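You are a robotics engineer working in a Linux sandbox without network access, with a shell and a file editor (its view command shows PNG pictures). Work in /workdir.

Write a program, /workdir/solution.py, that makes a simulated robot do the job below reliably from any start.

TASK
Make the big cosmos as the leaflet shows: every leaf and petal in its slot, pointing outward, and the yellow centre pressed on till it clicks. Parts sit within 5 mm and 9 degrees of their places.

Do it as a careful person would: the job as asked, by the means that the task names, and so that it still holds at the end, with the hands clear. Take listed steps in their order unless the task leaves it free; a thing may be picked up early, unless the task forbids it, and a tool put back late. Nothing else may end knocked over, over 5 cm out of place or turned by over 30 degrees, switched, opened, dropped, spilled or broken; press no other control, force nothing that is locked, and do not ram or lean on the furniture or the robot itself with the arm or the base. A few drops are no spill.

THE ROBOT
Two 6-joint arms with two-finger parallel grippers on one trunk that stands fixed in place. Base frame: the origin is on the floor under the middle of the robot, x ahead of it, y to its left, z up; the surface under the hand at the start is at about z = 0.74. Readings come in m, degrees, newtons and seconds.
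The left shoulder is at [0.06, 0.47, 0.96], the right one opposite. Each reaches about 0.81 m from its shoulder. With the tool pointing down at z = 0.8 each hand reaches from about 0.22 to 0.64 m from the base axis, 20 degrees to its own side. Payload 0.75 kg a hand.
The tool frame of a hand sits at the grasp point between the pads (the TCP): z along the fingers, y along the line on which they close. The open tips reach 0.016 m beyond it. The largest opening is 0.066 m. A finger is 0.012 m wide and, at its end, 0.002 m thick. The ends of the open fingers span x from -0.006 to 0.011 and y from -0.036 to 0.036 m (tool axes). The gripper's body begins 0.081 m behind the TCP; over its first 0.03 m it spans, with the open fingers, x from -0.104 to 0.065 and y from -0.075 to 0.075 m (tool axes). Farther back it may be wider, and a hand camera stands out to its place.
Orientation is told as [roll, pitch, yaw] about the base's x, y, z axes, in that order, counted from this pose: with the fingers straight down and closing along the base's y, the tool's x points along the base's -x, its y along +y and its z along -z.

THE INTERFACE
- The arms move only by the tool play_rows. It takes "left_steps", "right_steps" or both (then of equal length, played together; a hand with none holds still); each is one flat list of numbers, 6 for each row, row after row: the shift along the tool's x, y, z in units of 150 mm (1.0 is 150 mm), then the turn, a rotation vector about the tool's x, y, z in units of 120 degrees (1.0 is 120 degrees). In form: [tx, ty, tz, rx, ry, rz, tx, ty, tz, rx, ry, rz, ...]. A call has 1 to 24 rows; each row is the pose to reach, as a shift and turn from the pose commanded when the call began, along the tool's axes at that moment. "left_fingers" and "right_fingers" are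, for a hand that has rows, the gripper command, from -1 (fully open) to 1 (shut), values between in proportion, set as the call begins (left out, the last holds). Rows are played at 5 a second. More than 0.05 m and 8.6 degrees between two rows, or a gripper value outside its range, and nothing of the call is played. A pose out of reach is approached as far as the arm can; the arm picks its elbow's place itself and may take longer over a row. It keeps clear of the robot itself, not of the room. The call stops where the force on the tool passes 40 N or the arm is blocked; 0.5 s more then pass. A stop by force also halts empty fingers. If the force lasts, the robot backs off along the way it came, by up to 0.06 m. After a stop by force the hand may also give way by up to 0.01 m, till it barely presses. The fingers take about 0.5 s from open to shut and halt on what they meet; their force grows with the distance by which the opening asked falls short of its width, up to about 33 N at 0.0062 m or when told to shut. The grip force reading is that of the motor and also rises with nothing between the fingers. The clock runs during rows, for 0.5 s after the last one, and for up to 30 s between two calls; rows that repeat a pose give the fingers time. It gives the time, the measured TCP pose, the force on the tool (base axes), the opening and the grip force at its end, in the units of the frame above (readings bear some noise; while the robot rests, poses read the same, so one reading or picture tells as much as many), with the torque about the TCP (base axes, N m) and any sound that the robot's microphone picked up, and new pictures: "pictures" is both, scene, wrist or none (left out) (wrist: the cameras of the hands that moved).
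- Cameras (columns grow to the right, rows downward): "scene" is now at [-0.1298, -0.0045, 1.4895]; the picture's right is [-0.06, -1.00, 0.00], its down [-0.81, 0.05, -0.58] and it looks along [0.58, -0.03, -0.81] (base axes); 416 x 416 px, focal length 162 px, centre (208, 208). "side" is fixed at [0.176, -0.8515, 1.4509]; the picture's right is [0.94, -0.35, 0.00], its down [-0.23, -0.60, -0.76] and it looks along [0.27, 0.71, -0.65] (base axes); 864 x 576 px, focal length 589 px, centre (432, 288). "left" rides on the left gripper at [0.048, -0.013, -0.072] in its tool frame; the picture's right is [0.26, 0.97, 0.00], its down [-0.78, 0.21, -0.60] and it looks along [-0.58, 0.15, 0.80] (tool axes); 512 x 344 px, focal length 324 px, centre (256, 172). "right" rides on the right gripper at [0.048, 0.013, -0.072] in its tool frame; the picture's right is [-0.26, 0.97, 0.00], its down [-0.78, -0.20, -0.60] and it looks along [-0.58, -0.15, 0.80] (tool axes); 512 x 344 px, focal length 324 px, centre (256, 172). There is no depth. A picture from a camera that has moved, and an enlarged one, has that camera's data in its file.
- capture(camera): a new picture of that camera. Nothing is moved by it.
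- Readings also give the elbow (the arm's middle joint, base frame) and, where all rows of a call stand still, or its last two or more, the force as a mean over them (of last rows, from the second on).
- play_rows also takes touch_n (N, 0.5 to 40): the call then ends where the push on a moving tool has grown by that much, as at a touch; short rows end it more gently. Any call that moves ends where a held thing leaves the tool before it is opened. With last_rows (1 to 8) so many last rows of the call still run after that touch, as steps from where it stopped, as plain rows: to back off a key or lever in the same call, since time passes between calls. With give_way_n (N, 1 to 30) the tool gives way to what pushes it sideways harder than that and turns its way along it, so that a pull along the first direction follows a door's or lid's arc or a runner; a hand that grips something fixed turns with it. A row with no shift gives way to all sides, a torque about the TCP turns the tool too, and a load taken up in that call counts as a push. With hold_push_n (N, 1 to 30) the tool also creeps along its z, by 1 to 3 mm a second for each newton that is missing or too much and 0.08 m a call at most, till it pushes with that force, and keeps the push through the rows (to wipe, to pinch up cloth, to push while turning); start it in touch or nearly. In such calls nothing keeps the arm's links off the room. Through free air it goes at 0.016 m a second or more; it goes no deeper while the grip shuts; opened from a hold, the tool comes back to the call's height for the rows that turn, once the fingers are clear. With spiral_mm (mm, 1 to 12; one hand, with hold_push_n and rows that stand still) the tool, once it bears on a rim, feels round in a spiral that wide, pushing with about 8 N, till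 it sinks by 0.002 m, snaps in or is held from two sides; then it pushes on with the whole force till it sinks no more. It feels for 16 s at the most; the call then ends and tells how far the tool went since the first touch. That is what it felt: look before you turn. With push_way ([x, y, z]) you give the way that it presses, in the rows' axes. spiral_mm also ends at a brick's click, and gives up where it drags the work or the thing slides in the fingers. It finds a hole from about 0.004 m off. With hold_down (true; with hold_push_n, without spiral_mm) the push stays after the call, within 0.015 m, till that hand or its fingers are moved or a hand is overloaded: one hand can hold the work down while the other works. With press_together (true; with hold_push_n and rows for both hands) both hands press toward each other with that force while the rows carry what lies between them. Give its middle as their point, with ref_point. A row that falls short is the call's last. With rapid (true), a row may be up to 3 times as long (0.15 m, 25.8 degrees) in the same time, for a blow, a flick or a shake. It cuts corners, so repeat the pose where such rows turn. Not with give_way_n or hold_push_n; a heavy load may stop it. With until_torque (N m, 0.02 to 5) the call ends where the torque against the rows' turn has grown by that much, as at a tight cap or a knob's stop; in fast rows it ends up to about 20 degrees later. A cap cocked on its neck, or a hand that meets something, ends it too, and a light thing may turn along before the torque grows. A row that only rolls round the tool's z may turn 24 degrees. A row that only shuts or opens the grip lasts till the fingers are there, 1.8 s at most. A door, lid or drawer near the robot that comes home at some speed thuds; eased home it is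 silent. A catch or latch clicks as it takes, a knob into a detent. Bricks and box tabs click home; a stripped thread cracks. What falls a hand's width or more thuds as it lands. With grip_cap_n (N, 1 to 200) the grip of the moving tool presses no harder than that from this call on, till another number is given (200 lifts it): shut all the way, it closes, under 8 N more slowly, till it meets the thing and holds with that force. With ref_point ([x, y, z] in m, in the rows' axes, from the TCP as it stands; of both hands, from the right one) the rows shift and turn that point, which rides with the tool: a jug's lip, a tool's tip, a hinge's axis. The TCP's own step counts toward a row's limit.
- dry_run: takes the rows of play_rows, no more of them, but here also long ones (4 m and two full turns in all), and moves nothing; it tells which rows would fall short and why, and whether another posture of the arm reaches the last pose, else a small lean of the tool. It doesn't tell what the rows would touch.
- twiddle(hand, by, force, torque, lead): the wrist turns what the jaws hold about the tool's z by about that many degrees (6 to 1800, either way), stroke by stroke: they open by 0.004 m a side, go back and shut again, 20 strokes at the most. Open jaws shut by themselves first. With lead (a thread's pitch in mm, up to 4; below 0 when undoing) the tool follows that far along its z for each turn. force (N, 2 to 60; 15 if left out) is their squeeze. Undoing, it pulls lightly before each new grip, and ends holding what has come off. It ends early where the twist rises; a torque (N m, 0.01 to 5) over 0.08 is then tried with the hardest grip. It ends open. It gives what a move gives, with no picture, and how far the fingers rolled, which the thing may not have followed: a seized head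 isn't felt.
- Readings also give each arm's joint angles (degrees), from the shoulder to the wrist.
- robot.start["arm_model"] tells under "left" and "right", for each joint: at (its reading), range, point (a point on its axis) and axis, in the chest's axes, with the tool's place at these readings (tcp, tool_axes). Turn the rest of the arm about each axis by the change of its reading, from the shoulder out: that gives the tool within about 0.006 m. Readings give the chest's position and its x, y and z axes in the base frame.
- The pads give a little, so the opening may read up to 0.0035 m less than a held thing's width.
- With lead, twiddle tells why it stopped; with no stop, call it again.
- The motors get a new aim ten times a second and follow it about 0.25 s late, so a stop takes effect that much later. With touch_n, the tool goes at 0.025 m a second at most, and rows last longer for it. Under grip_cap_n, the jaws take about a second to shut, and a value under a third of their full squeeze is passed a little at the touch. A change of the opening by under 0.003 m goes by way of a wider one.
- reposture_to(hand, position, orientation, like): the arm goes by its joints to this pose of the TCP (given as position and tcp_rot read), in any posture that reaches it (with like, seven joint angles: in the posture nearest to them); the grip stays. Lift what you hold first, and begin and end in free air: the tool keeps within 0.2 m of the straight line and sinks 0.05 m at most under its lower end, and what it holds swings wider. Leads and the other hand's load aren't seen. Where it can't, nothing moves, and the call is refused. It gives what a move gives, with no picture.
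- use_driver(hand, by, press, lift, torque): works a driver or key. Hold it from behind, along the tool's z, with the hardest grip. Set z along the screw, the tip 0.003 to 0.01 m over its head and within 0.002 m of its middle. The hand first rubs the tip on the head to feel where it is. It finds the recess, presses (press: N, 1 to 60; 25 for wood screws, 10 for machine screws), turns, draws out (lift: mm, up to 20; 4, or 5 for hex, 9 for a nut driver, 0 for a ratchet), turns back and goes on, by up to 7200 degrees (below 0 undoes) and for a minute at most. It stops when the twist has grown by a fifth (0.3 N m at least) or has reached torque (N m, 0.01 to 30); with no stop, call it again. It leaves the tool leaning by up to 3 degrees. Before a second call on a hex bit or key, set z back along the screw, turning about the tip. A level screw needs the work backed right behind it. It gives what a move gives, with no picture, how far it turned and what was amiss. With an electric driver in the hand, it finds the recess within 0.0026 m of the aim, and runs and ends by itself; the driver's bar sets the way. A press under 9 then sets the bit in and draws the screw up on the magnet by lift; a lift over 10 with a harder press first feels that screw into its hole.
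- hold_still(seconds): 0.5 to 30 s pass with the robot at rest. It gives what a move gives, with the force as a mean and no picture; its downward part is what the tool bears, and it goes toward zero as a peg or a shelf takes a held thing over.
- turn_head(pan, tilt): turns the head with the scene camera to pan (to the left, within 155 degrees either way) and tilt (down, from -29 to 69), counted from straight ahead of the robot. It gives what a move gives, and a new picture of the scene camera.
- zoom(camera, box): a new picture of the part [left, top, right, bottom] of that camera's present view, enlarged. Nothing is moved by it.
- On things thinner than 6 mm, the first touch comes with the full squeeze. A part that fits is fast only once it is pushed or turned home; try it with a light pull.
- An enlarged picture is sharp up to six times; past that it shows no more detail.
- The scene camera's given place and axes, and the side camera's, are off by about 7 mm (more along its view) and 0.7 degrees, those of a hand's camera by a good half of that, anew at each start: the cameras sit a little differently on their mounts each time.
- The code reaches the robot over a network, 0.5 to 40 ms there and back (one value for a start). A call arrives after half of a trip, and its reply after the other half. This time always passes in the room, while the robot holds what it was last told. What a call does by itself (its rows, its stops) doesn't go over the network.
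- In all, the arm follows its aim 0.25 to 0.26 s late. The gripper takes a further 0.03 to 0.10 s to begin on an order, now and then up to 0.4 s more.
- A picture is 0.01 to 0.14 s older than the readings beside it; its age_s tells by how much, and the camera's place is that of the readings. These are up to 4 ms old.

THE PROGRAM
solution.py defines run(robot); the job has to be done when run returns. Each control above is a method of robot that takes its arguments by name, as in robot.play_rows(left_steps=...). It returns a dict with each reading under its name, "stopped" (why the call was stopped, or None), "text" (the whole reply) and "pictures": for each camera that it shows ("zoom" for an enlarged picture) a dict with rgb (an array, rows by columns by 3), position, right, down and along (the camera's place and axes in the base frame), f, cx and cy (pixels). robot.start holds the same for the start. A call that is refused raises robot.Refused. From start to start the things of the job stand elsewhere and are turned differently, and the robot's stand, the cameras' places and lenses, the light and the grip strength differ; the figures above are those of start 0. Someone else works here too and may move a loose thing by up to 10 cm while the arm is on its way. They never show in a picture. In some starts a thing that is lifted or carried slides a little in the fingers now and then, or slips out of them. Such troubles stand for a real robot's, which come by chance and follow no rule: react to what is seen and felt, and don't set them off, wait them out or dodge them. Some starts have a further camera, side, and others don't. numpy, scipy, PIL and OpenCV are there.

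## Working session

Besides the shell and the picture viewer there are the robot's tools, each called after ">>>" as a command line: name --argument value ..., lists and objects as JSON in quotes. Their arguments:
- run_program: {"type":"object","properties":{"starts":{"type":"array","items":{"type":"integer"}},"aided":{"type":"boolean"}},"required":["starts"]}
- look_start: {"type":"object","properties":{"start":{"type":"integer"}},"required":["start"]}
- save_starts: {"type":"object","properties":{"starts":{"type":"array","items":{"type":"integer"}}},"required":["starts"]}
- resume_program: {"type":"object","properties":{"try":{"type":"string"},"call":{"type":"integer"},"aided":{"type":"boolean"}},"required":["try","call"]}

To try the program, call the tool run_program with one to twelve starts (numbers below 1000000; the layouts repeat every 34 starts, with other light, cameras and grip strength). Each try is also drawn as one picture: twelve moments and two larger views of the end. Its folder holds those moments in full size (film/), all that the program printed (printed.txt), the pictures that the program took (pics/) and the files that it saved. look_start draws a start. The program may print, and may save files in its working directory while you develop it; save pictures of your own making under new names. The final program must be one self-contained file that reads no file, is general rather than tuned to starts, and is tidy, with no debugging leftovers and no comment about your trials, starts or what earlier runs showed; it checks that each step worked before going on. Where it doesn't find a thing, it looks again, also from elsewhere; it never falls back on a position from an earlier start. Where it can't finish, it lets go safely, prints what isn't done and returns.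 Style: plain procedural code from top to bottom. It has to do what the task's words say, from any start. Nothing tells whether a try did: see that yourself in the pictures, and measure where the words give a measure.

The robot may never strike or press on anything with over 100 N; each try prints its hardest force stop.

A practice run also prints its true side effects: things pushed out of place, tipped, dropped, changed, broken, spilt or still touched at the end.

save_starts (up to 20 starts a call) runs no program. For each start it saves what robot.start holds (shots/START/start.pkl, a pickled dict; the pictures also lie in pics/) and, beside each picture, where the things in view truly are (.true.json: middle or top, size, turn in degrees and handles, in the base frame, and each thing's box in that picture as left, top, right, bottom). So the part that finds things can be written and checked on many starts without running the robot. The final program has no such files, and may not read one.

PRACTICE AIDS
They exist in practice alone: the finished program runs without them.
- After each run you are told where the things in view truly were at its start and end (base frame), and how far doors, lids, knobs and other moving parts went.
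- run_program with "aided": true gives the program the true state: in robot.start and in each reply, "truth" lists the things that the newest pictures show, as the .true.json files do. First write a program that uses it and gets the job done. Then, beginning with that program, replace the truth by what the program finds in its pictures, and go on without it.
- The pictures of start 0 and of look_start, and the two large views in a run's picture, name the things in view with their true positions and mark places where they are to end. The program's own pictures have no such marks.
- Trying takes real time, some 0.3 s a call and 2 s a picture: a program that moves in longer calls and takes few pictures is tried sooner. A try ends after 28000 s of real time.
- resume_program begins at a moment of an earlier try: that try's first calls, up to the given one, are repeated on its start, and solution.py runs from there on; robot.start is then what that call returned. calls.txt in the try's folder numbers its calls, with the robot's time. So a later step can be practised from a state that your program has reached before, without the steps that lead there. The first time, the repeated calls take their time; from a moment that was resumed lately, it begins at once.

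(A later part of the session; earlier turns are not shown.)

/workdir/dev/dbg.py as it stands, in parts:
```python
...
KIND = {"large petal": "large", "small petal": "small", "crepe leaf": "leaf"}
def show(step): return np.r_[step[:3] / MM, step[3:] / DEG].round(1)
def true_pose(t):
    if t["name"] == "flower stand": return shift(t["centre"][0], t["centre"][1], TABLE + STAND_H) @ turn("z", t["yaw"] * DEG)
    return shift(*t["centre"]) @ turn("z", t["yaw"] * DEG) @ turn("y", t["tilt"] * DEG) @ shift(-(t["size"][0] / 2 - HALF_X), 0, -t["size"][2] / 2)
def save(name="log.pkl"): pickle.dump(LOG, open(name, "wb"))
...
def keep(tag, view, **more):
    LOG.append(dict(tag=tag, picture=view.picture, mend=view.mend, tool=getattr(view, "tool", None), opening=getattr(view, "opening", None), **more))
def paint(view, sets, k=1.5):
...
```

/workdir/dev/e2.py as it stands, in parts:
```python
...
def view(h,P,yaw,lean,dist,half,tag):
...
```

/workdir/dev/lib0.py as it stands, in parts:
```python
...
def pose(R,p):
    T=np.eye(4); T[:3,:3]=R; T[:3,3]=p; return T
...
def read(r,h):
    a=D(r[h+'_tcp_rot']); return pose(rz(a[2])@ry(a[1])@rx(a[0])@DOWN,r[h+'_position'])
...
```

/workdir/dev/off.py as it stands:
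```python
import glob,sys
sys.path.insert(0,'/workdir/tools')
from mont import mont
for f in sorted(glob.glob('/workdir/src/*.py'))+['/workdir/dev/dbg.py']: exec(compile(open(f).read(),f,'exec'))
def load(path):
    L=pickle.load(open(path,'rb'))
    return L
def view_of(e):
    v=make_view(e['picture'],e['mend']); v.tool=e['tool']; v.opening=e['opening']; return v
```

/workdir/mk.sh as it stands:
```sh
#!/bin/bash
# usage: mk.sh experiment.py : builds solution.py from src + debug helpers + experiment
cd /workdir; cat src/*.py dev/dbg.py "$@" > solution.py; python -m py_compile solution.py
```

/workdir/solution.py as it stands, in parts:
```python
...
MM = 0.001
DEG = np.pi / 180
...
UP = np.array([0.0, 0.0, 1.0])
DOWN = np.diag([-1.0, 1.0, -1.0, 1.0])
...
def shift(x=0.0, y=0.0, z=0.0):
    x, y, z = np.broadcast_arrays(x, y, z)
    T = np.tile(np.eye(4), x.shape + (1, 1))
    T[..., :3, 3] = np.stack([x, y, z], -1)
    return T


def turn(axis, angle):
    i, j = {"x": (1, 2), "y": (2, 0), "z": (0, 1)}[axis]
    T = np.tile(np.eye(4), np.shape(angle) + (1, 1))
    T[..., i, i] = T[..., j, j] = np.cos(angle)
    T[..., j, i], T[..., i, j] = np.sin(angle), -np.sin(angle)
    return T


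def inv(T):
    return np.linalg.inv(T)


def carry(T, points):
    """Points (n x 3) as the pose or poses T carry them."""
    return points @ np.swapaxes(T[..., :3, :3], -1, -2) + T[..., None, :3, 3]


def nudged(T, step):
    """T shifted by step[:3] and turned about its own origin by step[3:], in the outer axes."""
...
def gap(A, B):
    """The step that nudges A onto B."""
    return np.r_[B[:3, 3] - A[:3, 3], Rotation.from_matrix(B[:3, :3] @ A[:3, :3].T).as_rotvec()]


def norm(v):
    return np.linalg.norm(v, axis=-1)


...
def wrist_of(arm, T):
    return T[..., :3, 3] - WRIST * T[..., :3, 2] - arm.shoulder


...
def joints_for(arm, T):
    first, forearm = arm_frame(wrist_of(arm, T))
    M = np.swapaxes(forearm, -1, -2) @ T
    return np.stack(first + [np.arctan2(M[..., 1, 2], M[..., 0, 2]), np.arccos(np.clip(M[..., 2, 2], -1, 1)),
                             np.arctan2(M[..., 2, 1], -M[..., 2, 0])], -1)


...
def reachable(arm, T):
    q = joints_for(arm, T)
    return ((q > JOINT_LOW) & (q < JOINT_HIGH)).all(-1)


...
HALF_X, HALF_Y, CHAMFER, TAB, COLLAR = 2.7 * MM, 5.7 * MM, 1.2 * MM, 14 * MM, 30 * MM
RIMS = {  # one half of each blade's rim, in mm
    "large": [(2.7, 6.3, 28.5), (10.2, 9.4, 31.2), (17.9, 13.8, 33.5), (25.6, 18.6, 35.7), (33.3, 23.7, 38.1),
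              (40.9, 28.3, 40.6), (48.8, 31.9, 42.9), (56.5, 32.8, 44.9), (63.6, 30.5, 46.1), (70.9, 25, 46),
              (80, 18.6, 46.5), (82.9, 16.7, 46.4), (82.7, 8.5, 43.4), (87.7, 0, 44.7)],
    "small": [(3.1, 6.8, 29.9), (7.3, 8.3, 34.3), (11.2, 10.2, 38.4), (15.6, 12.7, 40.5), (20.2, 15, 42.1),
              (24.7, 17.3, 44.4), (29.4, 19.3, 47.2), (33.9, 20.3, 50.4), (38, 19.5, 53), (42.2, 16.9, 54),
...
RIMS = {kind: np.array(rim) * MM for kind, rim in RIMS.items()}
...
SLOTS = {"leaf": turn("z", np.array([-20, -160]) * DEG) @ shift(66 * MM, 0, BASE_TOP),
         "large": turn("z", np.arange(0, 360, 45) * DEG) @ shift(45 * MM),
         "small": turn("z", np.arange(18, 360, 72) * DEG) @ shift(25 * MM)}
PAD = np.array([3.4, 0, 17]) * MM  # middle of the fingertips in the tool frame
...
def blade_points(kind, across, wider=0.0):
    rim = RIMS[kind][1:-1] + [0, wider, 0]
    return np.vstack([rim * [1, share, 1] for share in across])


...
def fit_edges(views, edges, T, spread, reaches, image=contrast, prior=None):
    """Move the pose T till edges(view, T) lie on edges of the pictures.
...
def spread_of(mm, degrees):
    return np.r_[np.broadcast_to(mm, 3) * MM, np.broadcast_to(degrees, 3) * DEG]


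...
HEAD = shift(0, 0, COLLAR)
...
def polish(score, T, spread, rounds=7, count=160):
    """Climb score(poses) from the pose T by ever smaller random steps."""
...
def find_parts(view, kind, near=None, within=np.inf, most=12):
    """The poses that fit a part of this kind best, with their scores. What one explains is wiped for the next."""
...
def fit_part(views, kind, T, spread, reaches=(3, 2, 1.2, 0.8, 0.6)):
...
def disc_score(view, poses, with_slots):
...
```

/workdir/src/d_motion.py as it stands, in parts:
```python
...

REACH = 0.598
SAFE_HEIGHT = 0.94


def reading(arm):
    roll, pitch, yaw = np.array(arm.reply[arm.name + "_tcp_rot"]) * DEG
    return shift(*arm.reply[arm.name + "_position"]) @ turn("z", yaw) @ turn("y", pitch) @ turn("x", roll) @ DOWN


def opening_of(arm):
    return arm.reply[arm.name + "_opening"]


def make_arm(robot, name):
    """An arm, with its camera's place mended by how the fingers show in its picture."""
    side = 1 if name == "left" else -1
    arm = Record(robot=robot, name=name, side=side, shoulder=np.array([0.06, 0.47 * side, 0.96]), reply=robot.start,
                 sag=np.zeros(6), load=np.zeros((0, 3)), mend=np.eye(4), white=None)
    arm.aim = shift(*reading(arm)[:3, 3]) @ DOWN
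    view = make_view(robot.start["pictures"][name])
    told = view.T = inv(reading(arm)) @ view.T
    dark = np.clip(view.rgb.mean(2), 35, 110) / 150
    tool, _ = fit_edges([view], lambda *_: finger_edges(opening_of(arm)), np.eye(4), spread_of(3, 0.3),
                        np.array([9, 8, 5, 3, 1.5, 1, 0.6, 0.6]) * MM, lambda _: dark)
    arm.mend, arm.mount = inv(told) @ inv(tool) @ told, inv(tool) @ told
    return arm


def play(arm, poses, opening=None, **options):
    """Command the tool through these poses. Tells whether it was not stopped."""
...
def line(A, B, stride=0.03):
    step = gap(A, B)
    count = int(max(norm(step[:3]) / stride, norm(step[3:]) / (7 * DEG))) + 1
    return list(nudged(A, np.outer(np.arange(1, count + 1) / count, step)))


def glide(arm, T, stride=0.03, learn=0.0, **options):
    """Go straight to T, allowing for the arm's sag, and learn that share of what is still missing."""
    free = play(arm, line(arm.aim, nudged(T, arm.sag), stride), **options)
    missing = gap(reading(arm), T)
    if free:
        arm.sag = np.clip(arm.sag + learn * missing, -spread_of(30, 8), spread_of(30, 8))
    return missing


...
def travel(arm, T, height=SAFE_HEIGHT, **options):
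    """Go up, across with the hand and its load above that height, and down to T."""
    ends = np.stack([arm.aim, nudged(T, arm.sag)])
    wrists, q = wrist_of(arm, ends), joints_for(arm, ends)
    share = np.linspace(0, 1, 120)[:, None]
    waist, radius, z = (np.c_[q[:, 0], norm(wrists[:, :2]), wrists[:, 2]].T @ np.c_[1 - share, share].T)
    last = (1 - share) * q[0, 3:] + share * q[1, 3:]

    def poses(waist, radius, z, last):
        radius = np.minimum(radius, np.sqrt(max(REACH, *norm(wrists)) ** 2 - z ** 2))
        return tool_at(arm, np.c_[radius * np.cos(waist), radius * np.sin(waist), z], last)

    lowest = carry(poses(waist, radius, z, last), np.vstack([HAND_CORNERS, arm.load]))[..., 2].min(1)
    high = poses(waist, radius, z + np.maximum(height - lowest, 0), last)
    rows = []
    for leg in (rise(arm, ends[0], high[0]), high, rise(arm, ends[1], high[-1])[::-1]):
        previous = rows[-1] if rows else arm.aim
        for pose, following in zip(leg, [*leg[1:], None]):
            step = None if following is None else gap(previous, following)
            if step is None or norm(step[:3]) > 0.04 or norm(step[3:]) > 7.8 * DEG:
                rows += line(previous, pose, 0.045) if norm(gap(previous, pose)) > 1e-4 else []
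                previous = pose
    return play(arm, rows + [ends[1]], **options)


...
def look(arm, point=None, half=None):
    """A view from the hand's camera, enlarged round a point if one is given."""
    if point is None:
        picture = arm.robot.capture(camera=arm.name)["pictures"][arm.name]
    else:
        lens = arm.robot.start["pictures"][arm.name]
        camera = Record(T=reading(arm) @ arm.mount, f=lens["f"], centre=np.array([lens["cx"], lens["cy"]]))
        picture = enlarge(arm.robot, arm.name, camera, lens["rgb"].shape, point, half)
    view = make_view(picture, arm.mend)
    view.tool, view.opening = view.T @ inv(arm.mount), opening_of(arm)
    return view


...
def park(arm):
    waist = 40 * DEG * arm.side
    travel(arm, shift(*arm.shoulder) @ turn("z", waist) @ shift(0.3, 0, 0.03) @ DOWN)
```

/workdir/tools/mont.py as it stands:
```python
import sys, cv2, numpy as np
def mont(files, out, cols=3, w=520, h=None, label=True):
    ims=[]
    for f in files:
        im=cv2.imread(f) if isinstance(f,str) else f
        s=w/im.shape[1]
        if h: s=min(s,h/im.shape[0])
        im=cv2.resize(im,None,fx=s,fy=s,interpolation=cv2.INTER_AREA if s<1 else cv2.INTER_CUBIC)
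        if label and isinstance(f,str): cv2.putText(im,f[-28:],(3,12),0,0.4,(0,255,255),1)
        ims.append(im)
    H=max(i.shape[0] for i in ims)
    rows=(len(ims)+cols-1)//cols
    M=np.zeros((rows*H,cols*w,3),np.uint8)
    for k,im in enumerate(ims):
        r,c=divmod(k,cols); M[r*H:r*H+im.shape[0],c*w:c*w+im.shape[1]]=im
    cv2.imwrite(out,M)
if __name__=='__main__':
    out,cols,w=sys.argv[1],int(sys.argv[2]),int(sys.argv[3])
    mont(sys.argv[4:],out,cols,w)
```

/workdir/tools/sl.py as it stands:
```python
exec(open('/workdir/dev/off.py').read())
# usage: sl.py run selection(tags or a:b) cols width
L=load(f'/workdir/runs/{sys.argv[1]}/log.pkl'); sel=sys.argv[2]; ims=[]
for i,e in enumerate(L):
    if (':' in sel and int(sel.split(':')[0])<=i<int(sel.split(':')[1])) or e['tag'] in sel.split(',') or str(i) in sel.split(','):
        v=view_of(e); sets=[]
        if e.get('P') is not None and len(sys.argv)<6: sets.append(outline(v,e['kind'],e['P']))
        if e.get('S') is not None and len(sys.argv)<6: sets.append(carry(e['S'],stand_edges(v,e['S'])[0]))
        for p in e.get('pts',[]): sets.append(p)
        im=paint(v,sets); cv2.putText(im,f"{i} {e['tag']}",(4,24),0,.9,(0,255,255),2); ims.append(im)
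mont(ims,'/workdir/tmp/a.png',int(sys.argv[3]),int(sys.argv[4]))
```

View /workdir/tmp/a.png

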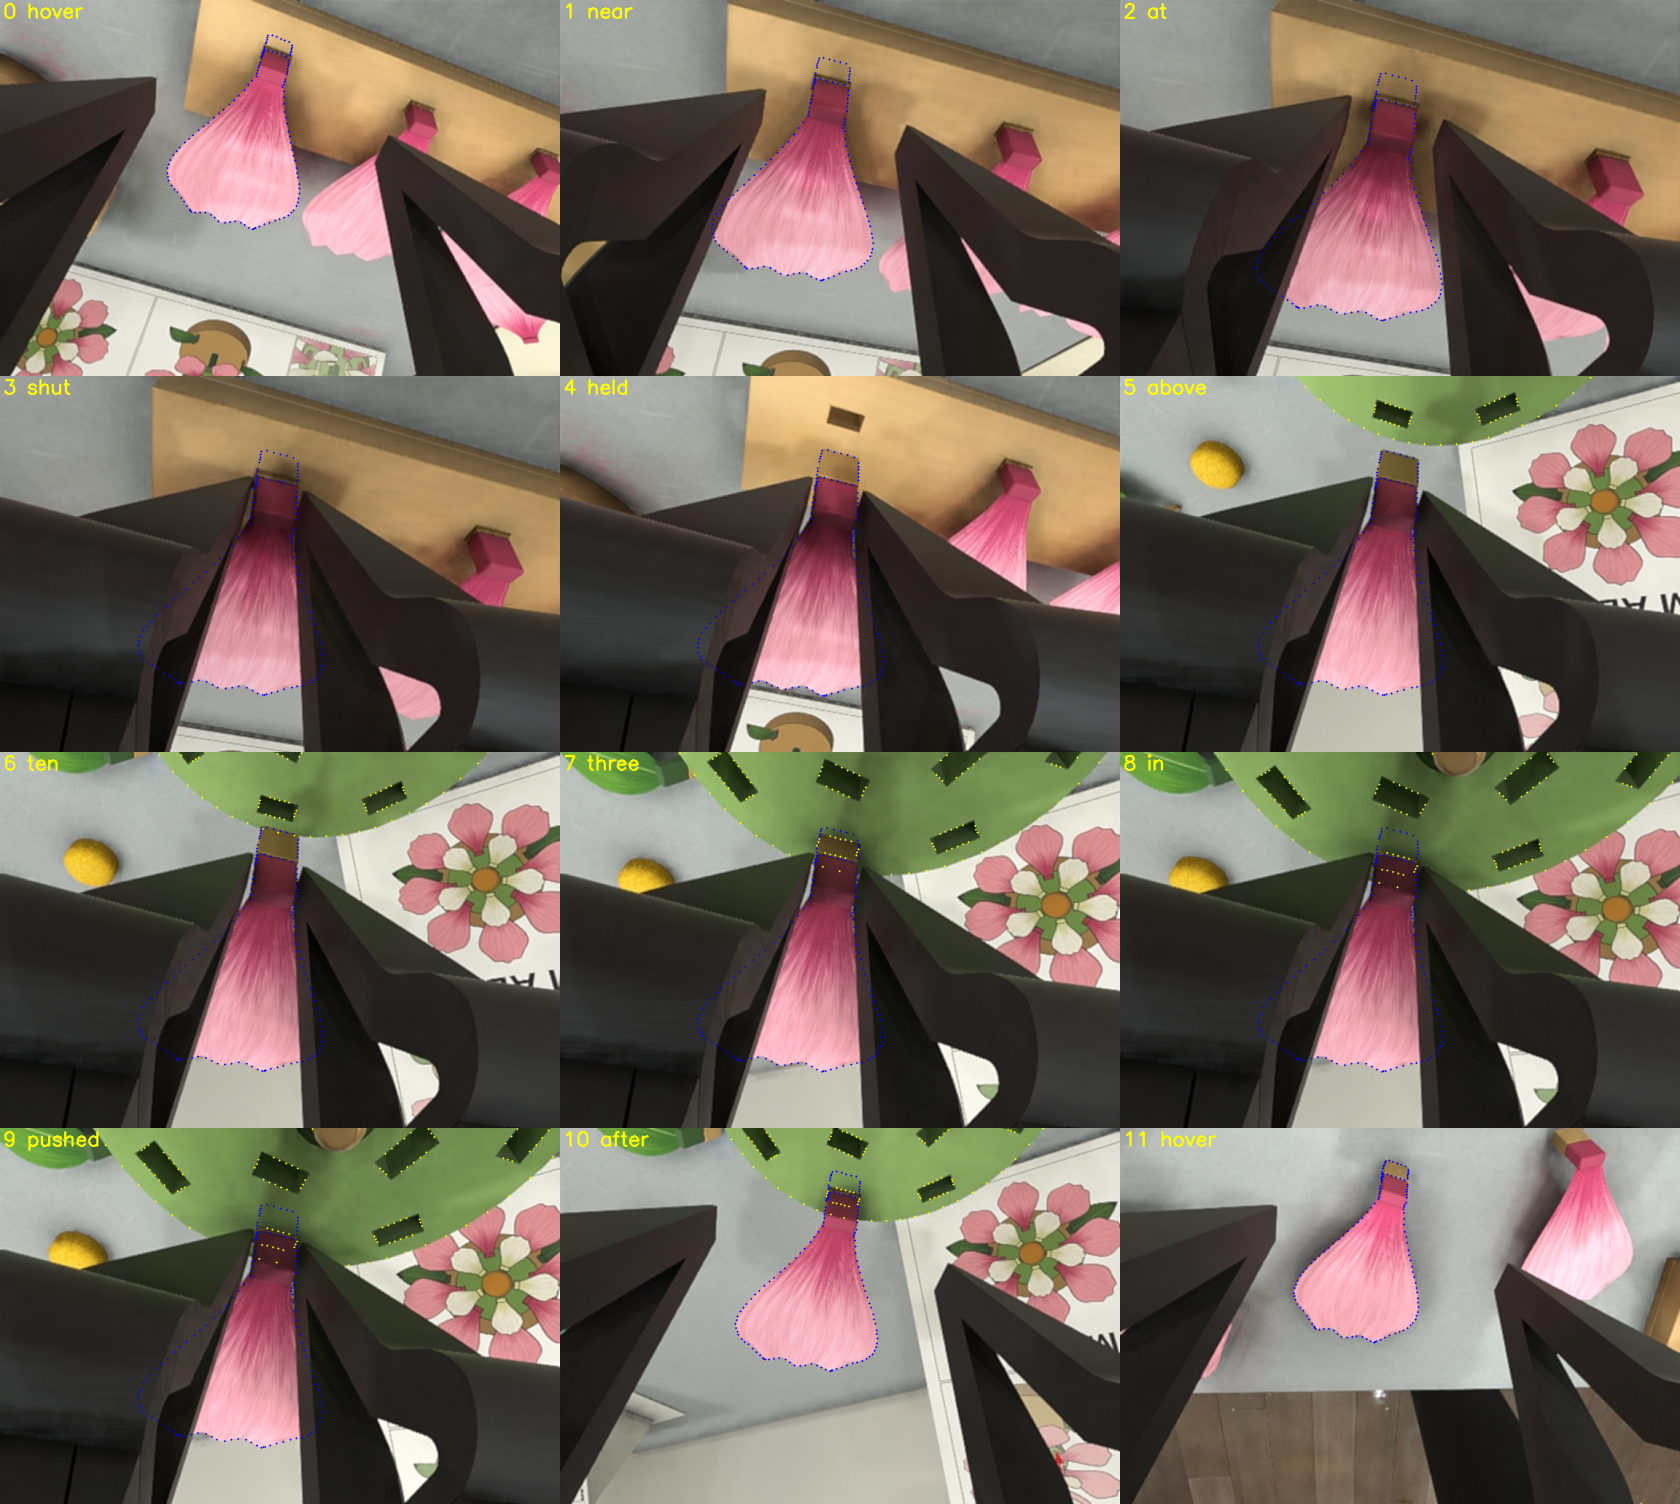

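```bash
cd /workdir; sed -n 34,58p runs/009_start18/printed.txt | cut -c1-170; python tools/sl.py 009_start18 14,16,17,18,19,20,25,28,29,30,31,32 3 560
```

```text
 after 0.84 0.85 [ -0.2   0.1 -13.    0.5   3.9   0. ]
pick [433.4 191.2 740.5] True
 hover [  0.6   0.7 -20.6   1.1   1.7   0.3]
 found 1.05 0.9
 32 [ 1.3 -4.   1.8 -0.2 -0.5 -0.6]
 20 [ 0.8 -1.   0.6 -0.3 -0.3  0.1]
 refit 0.87 [-2.1 -2.6  0.2 -0.2 -0.1 -0.2]
 10 [-0.9  0.9 -0.4 -0.3  0.1  0. ]
 4 [ 0.1  1.2 -0.8 -0.3  0.1  0.2]
 0 [-1.2  4.5 -3.1  0.7  0.9  0.4]
 at 0.85 [-0.7 -1.1  0.4 -0.  -0.4 -0.1] pad in part [-2.7  2.4 21.6]
 shut 0.0108 32.8 None
 shut 0.85 [-1.7 -1.   2.7 -0.4 -1.6 -0. ]
 held 0.87 0.0108 [-0.2  0.1  0.5 -0.4 -0.1  0. ] vs plan [-2.4 -0.  -0.9  0.4  1.1  0. ]
slot [7, 0] 0.5935966831987138
  30 [ 0.1  0.4  4.2  0.1 -0.5  0. ] [2.7, -1.2, 1.6] 
  above 0.89 0.81 dS [ 1.8  1.2 -0.4  3.1 -1.4 -0.9] dH [-0.2  0.2  0.6 -0.3 -0.1  0.3] tab [-1.3  0.4 24.9 -3.   1.7  0.6]
  18 [-0.3 -1.4  1.1 -0.1 -0.2 -0.1] [2.5, -1.5, 2.3] 
  10 [-0.2 -0.8  1.1 -0.2 -0.1 -0.2] [1.8, -1.5, 1.6] 
  ten 0.8 0.79 dS [-0.4 -1.2  0.1  0.4 -0.5 -0.3] dH [ 0.3 -0.1 -0.4  0.4  0.2 -0.1] tab [ 0.   2.4  8.5 -0.6  0.8  0.5]
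  6 [-1.2 -2.4  3.4  0.1 -0.5 -0.1] [5.2, -3.4, 7.3] 
  3 [-1.3 -1.5  0.  -0.2  0.1 -0.4] [2.4, -1.4, 3.3] 
  three 0.74 0.9 dS [-0.1 -0.5  0.5  0.   0.1 -0. ] dH [ 0.5 -0.  -0.8  0.6  0.6 -0.1] tab [ 0.1  2.2  3.2 -0.4  0.5  0.4]
  -3 [-0.4 -0.2 -6.1  0.2  0.5 -0.1] [4.3, -2.5, 9.9] 
  -8 [ -1.1   0.8 -10.9   0.4   1.1   0.1] [2.6, -1.6, 12.2] 
```

View /workdir/tmp/a.png

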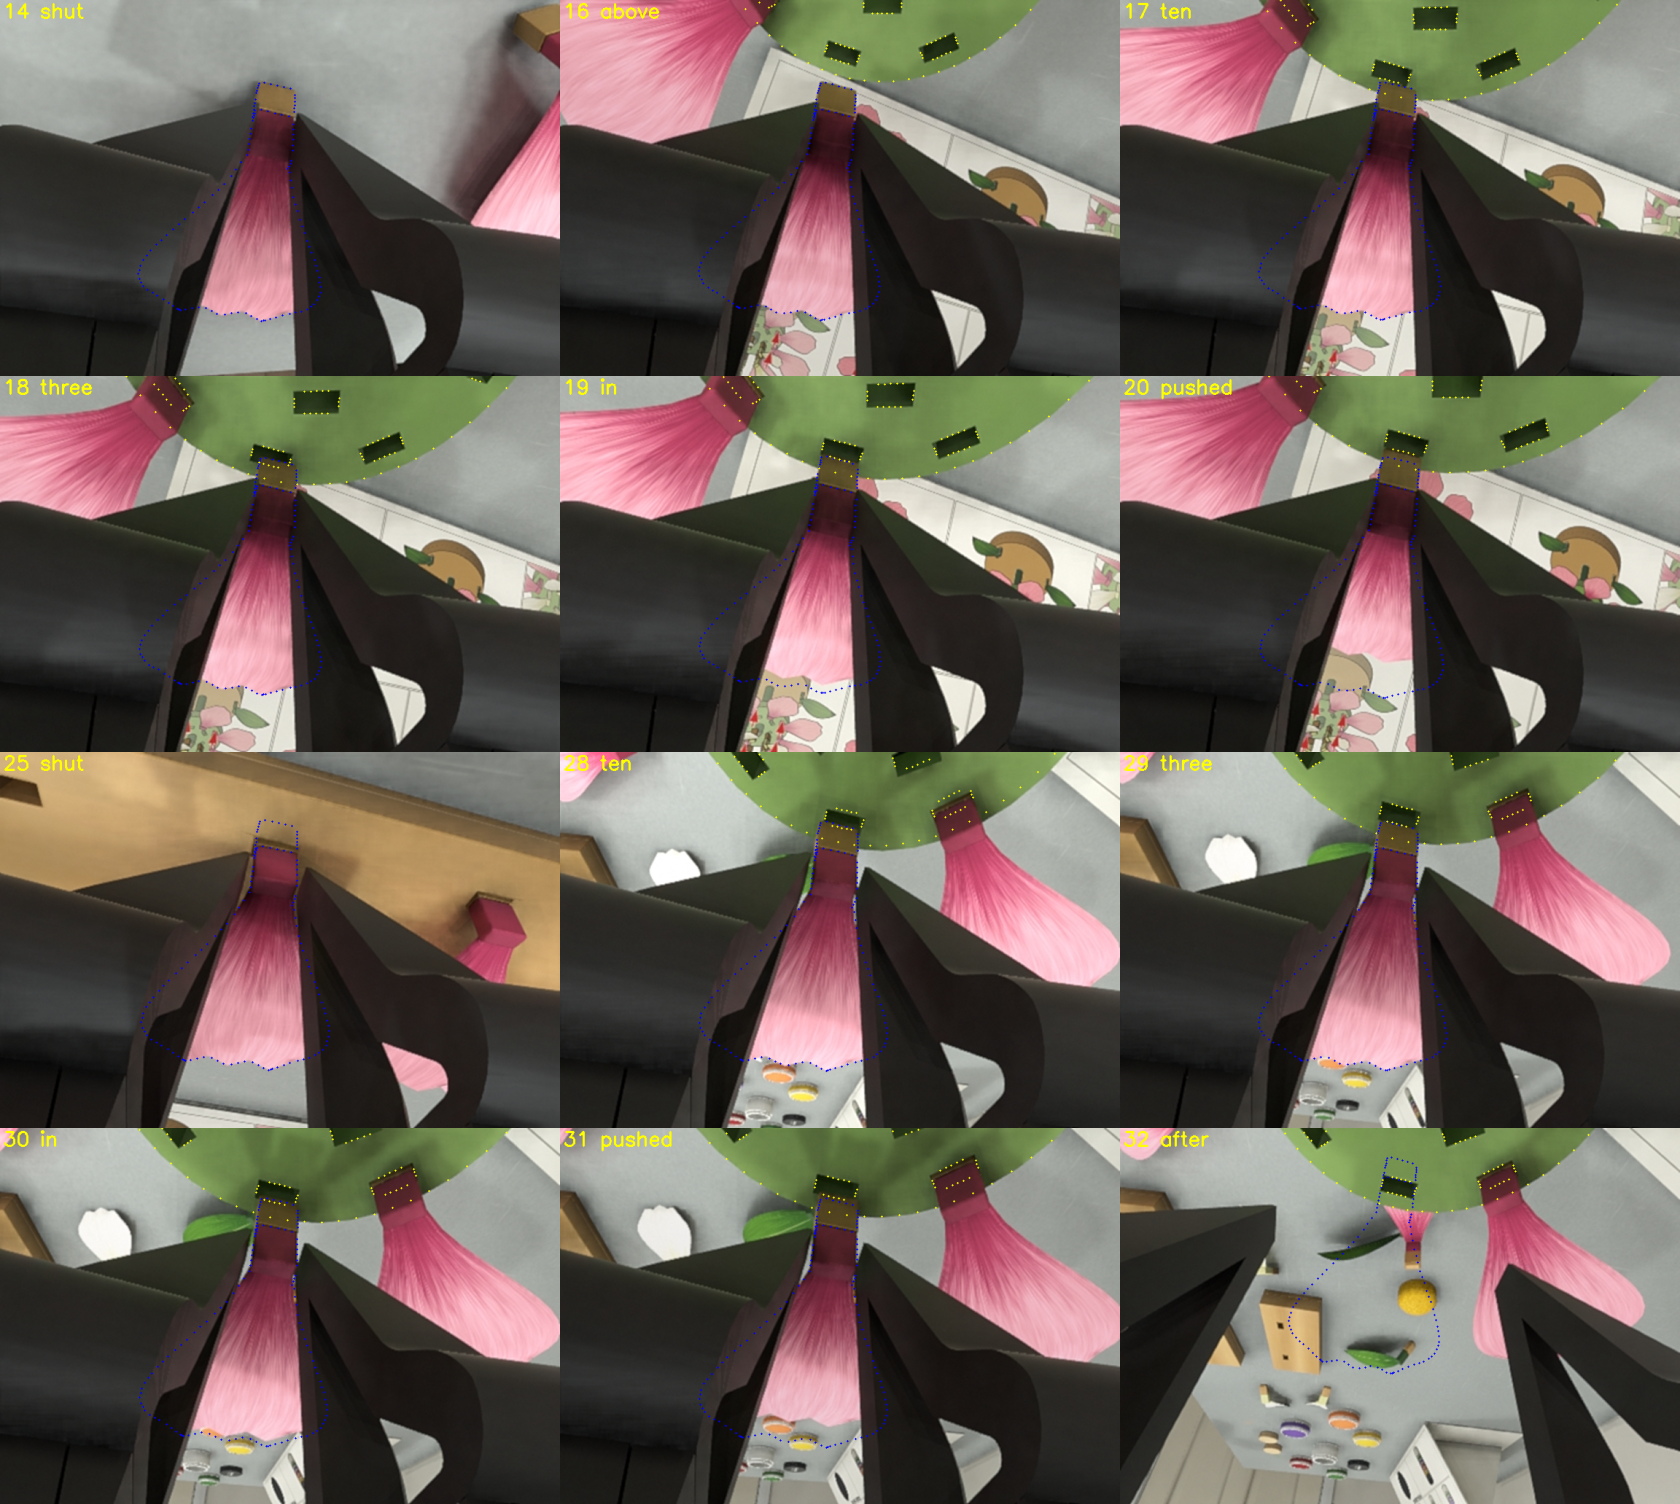

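```bash
cd /workdir
python - <<'E'
s=open('/workdir/src/d_motion.py').read()
s=s.replace('''    return shift(*arm.reply[arm.name + "_position"]) @ turn("z", yaw) @ turn("y", pitch) @ turn("x", roll) @ DOWN
''','''    told = shift(*arm.reply[arm.name + "_position"]) @ turn("z", yaw) @ turn("y", pitch) @ turn("x", roll) @ DOWN
    return nudged(told, arm.twist)
''').replace("sag=np.zeros(6), load","sag=np.zeros(6), twist=np.zeros(6), load")
s=s.replace('''    view.tool, view.opening = view.T @ inv(arm.mount), opening_of(arm)
    return view
''','''    view.tool, view.opening = nudged(view.T @ inv(arm.mount), arm.twist), opening_of(arm)
    view.T = view.tool @ arm.mount
    return view


def level(arm, view, stand):
    """The stand is upright, so any lean that it shows is the tool's. Mends the arm, the view and the stand's pose."""
    step = np.r_[0, 0, 0, np.cross(stand[:3, 2], UP)]
    arm.twist, arm.sag = arm.twist + step, arm.sag - step
    mend = nudged(view.tool, step) @ inv(view.tool)
    view.tool, view.T = mend @ view.tool, mend @ view.T
    return mend @ stand
''')
s=s.replace('''    free = play(arm, line(arm.aim, nudged(T, arm.sag), stride), **options)''','''    free = play(arm, line(arm.aim, within_reach(arm, nudged(T, arm.sag)), stride), **options)''')
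s=s.replace('''def glide(''','''def within_reach(arm, T):
    """T, leaned about the fingertips toward the shoulder as far as the arm's length asks for."""
    for _ in range(4):
        wrist = wrist_of(arm, T)
        axis = np.cross(T[:3, 2], wrist / norm(wrist))
        excess = max(norm(wrist) - REACH, 0)
        T = nudged(T @ shift(*PAD), np.r_[0, 0, 0, axis * excess / 0.217 / max(axis @ axis, 0.1)]) @ shift(*-PAD)
    return T


def glide(''').replace("REACH = 0.598","REACH = 0.601")
s=s.replace("ends = np.stack([arm.aim, nudged(T, arm.sag)])","arm.sag = SAG - arm.twist\n    ends = np.stack([arm.aim, within_reach(arm, nudged(T, arm.sag))])").replace("SAFE_HEIGHT = 0.94","SAFE_HEIGHT = 0.94\nSAG = np.array([0, 0, 0.004, 0, 0, 0])")
open('/workdir/src/d_motion.py','w').write(s)
s=open('/workdir/dev/dbg.py').read()
s=s.replace('mend=view.mend,','mend=view.mend, T=view.T,')
open('/workdir/dev/dbg.py','w').write(s)
s=open('/workdir/dev/off.py').read()
s=s.replace("v.tool=e['tool'];","v.tool=e['tool']; v.T=e.get('T',v.T);")
open('/workdir/dev/off.py','w').write(s)
E
cat > dev/act0.py <<'E'


def grip_pose(theta, x=-2.5 * MM, z=20 * MM, flip=False):
    return shift(x, 0, z) @ turn("y", theta) @ turn("z", np.pi * flip) @ DOWN @ shift(*-PAD)


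def truth_now(robot):
    t = robot.capture(camera="scene")["truth"]
    return t["things"] if isinstance(t, dict) else t


def back(T, d): return T @ shift(0, 0, -d)
def up(T, d): return nudged(T, [0, 0, d])
GAIN = np.array([.8, .8, .5, .8, .8, .8])
NO_Z = np.array([.6, .6, 0, .6, .6, .6])


def pick(a, kind, P, G, opening=0.026, way=back):
    travel(a, way(P @ G, 0.07), opening=0.066)
    print(" hover", show(glide(a, way(P @ G, 0.05), learn=1)))
    v = look(a); f = find_parts(v, kind, carry(P, blade_points(kind, (0,))).mean(0), .035, 1)
    P, sh = fit_part([v], kind, f[0][0], spread_of(5, 6)); keep("hover", v, kind=kind, P=P)
    print(" found", round(f[0][1], 2), round(sh, 2))
    glide(a, way(P @ G, 0.032), learn=GAIN, opening=max(opening, 0.04))
    print(" 18", show(glide(a, way(P @ G, 0.018), learn=GAIN)))
    v = look(a); Q, sh = fit_part([v], kind, P, spread_of(3, 2)); keep("near", v, kind=kind, P=Q)
    print(" refit", round(sh, 2), show(gap(P @ HEAD, Q @ HEAD))); P = Q
    print(" 10", show(glide(a, way(P @ G, 0.01), learn=GAIN, opening=opening)))
    print(" 4", show(glide(a, way(P @ G, 0.004), learn=GAIN)))
    for k in range(3):
        e = glide(a, P @ G, learn=GAIN); print(" 0", show(e))
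        if norm(e[:3]) < 1.3 * MM: break
    v = look(a); Q, sh = fit_part([v], kind, P, spread_of(2, 2)); keep("at", v, kind=kind, P=Q)
    print(" at", round(sh, 2), show(gap(P @ HEAD, Q @ HEAD)), "pad in part", (inv(Q) @ v.tool @ shift(*PAD))[:3, 3] / MM); P = Q
    play(a, [a.aim] * 3, opening=0.0); print(" shut", opening_of(a), a.reply[a.name + "_grip_force"], a.reply["stopped"])
    H = inv(v.tool) @ Q; H = nudged(H, [0, -(H @ HEAD)[1, 3], 0])
    glide(a, nudged(reading(a), [0, 0, 0.05]), 0.01)
    v = look(a); Q, sh = fit_part([v], kind, v.tool @ H, spread_of(2, 4)); keep("held", v, kind=kind, P=Q)
    print(" held", round(sh, 2), opening_of(a), show(gap(H @ HEAD, inv(v.tool) @ Q @ HEAD)), "vs plan", show(gap(inv(G) @ HEAD, inv(v.tool) @ Q @ HEAD)))
    v = look(a, (Q @ HEAD)[:3, 3], .018); keep("heldz", v, kind=kind, P=Q)
    return inv(v.tool) @ Q


def track_stand(v, S):
    S = polish(lambda T: disc_score(v, T, True), S, spread_of(5, 2), count=400)[0]
    return fit_edges([v], stand_edges, S, spread_of(5, 3), np.array([2.5, 2, 1.2, 0.8, 0.5]) * MM)


def insert(a, kind, H, S, slot, release=0.022, aside=0):
    a.load = carry(H, np.vstack([RIMS[kind], [(0, 0, 0)]]))
    def goal(h): return S @ slot @ shift(0, 0, h) @ inv(H)
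    def tab(): return gap(np.eye(4), inv(S @ slot) @ reading(a) @ H)
    def see(tag, wide=False, part=True):
        nonlocal S, H
        v = look(a)
        if wide and not aside: U, s1 = track_stand(v, S)
        elif wide: U, s1 = fit_edges([v], stand_edges, S, spread_of(5, 3), np.array([9, 7, 5, 3, 2, 1, .6]) * MM)
        else: U, s1 = fit_edges([v], stand_edges, S, spread_of(2, 1), np.array([1.5, 1, .6, .5]) * MM)
        U = level(a, v, U); Q, s2 = v.tool @ H, 0
        if part: Q, s2 = fit_part([v], kind, v.tool @ H, spread_of(.5, 2), (1.5, 1, .6, .5))
        keep(tag, v, kind=kind, P=Q, S=U)
        print(" ", tag, round(s1, 2), round(s2, 2), "dS", show(gap(S, U))[[0, 1, 2, 5]], "dH", show(gap(H, inv(v.tool) @ Q)), "tab", show(gap(np.eye(4), inv(U @ slot) @ Q)))
        S, H = U, inv(v.tool) @ Q
        return v
    def go(h, learn=GAIN):
        e = glide(a, goal(h), learn=learn); print("   ", round(h / MM), show(tab())[:3], a.reply["stopped"] or "", end=""); return e
    if aside:
        T = nudged(goal(0.04), (S @ slot)[:3, :3] @ [.02, aside, 0]); travel(a, T); glide(a, up(T, -.01), learn=1); see("aside", True)
        go(0.03); see("above")
    else:
        travel(a, goal(0.045)); go(0.03, 1); see("above", True)
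    for attempt in range(4):
        go(0.018); go(0.01); see("ten"); go(0.005)
        for h in (0, -4, -8, -12, -16, -20):
            go(h * MM, NO_Z)
            if tab()[2] > h * MM + 0.006: break
        v = see("down", part=False)
        if tab()[2] < -0.009: break
        Q = v.tool @ H; ray = Q[:3, 3] - v.T[:3, 3]; fix = ray * (-(inv(S @ slot) @ Q)[2, 3] / ray[2]); print("  fix", fix / MM)
        if abs(tab()[2]) < .005: H = inv(v.tool) @ nudged(Q, fix)
        go(0.025, 0)
    else: print("FAILED"); return S
    play(a, [a.aim] * 2, opening=release)
    glide(a, back(reading(a), 0.04)); play(a, [a.aim], opening=0.066)
    v = look(a); S, s1 = fit_edges([v], stand_edges, S, spread_of(2, 1), np.array([2.5, 1.5, 1, .6, .5]) * MM); Q, s2 = fit_part([v], kind, S @ slot @ shift(0, 0, -TAB), spread_of(3, 5)); keep("after", v, kind=kind, P=Q, S=S)
    print(" after", round(s1, 2), round(s2, 2), show(gap(np.eye(4), inv(S @ slot) @ Q))); a.load = np.zeros((0, 3))
    return S
E
cat > dev/e7.py <<'E'


def run(robot):
    try:
        arms = [make_arm(robot, n) for n in ("left", "right")]
        for a in arms: park(a)
        a = arms[1]; print(list(a.reply))
        for kind, near, G, k, kw, kw2 in (
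                ("leaf", (0.43, -0.33), grip_pose(20 * DEG, -3.5 * MM, 25 * MM, True), 0, dict(way=up), dict(aside=0.035)),
                ("large", (0.33, -0.1), grip_pose(-15 * DEG), None, {}, {}),
                ("small", (0.36, -0.55), grip_pose(-18 * DEG, -2 * MM), None, {}, {})):
            truth = truth_now(robot); S = true_pose(truth[0])
            P = min([true_pose(t) for t in truth if KIND.get(t["name"]) == kind], key=lambda P: norm(P[:2, 3] - near))
            print("pick", kind, P[:3, 3] / MM, reachable(a, P @ G), joints_for(a, P @ G) / DEG)
            if not reachable(a, P @ G): continue
            H = pick(a, kind, P, G, **kw)
            if k is None: k = int(abs(joints_for(a, S @ SLOTS[kind] @ inv(H))[:, 5] - (0 if kind == "large" else 2)).argmin())
            insert(a, kind, H, S, SLOTS[kind][k], **kw2)
            park(a)
    finally: save()
E
./mk.sh dev/act0.py dev/e7.py; python - <<'E'
exec(open('/workdir/dev/off.py').read()); exec(open('/workdir/dev/act0.py').read())
import json
a=Record(shoulder=np.array([.06,-.47,.96]))
for t in json.load(open('/workdir/shots/10/pics/000_scene.true.json'))['things']:
    P=true_pose(t)
    if P[1,3]<0: print(t['name'],P[:3,3]/MM,t['yaw'],t['tilt'],joints_for(a,P@(grip_pose(20*DEG,flip=True) if 'leaf' in t['name'] else grip_pose(-15*DEG)))/DEG)
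S=true_pose(json.load(open('/workdir/shots/10/pics/000_scene.true.json'))['things'][0])
print(joints_for(a,S@SLOTS['leaf']@shift(0,0,-TAB)@grip_pose(20*DEG,flip=True))/DEG)
E
```

```text
flower stand [ 457. -105.  863.] -87.0 0 [ 46.8  53.3  36.3 -11.  100.7 132.8]
large petal [330.6 -82.1 740.5] -123.0 27 [ 54.9  31.5 104.    0.8  32.5 177.2]
small petal [ 607.4 -381.6  741. ] -123.0 47 [-2.6 43.7 87.3 44.6 40.6 87.9]
small petal [ 385.3 -264.   742.1] 131.0 41 [ 48.7  30.  112.5 -36.2  47.4 -55.1]
small petal [ 326.7 -538.   741. ] -3.0 47 [-10.7  34.3 107.4  -4.3  70.1  -5. ]
small petal [ 292.5 -343.9  741.4] 16.0 32 [ 25.7  22.5 123.3   3.6  51.    7. ]
small petal [ 390.8 -391.5  741.4] -176.0 32 [  16.    14.7  139.1  -20.1   10.2 -148.7]
crepe leaf [ 504.2 -342.7  746.1] 146.0 36 [ 38.8  39.  114.2 -87.6  52.4 147.1]
crepe leaf [ 564.2 -119.6  740.5] -13.0 34 [  24.4   84.2   11.2   37.3  125.7 -131.9]
[[ 33.5  31.9 101.   23.2  33.6 -57.4]
 [ 54.8  68.   29.4 -16.9  93.4 122.4]]
```

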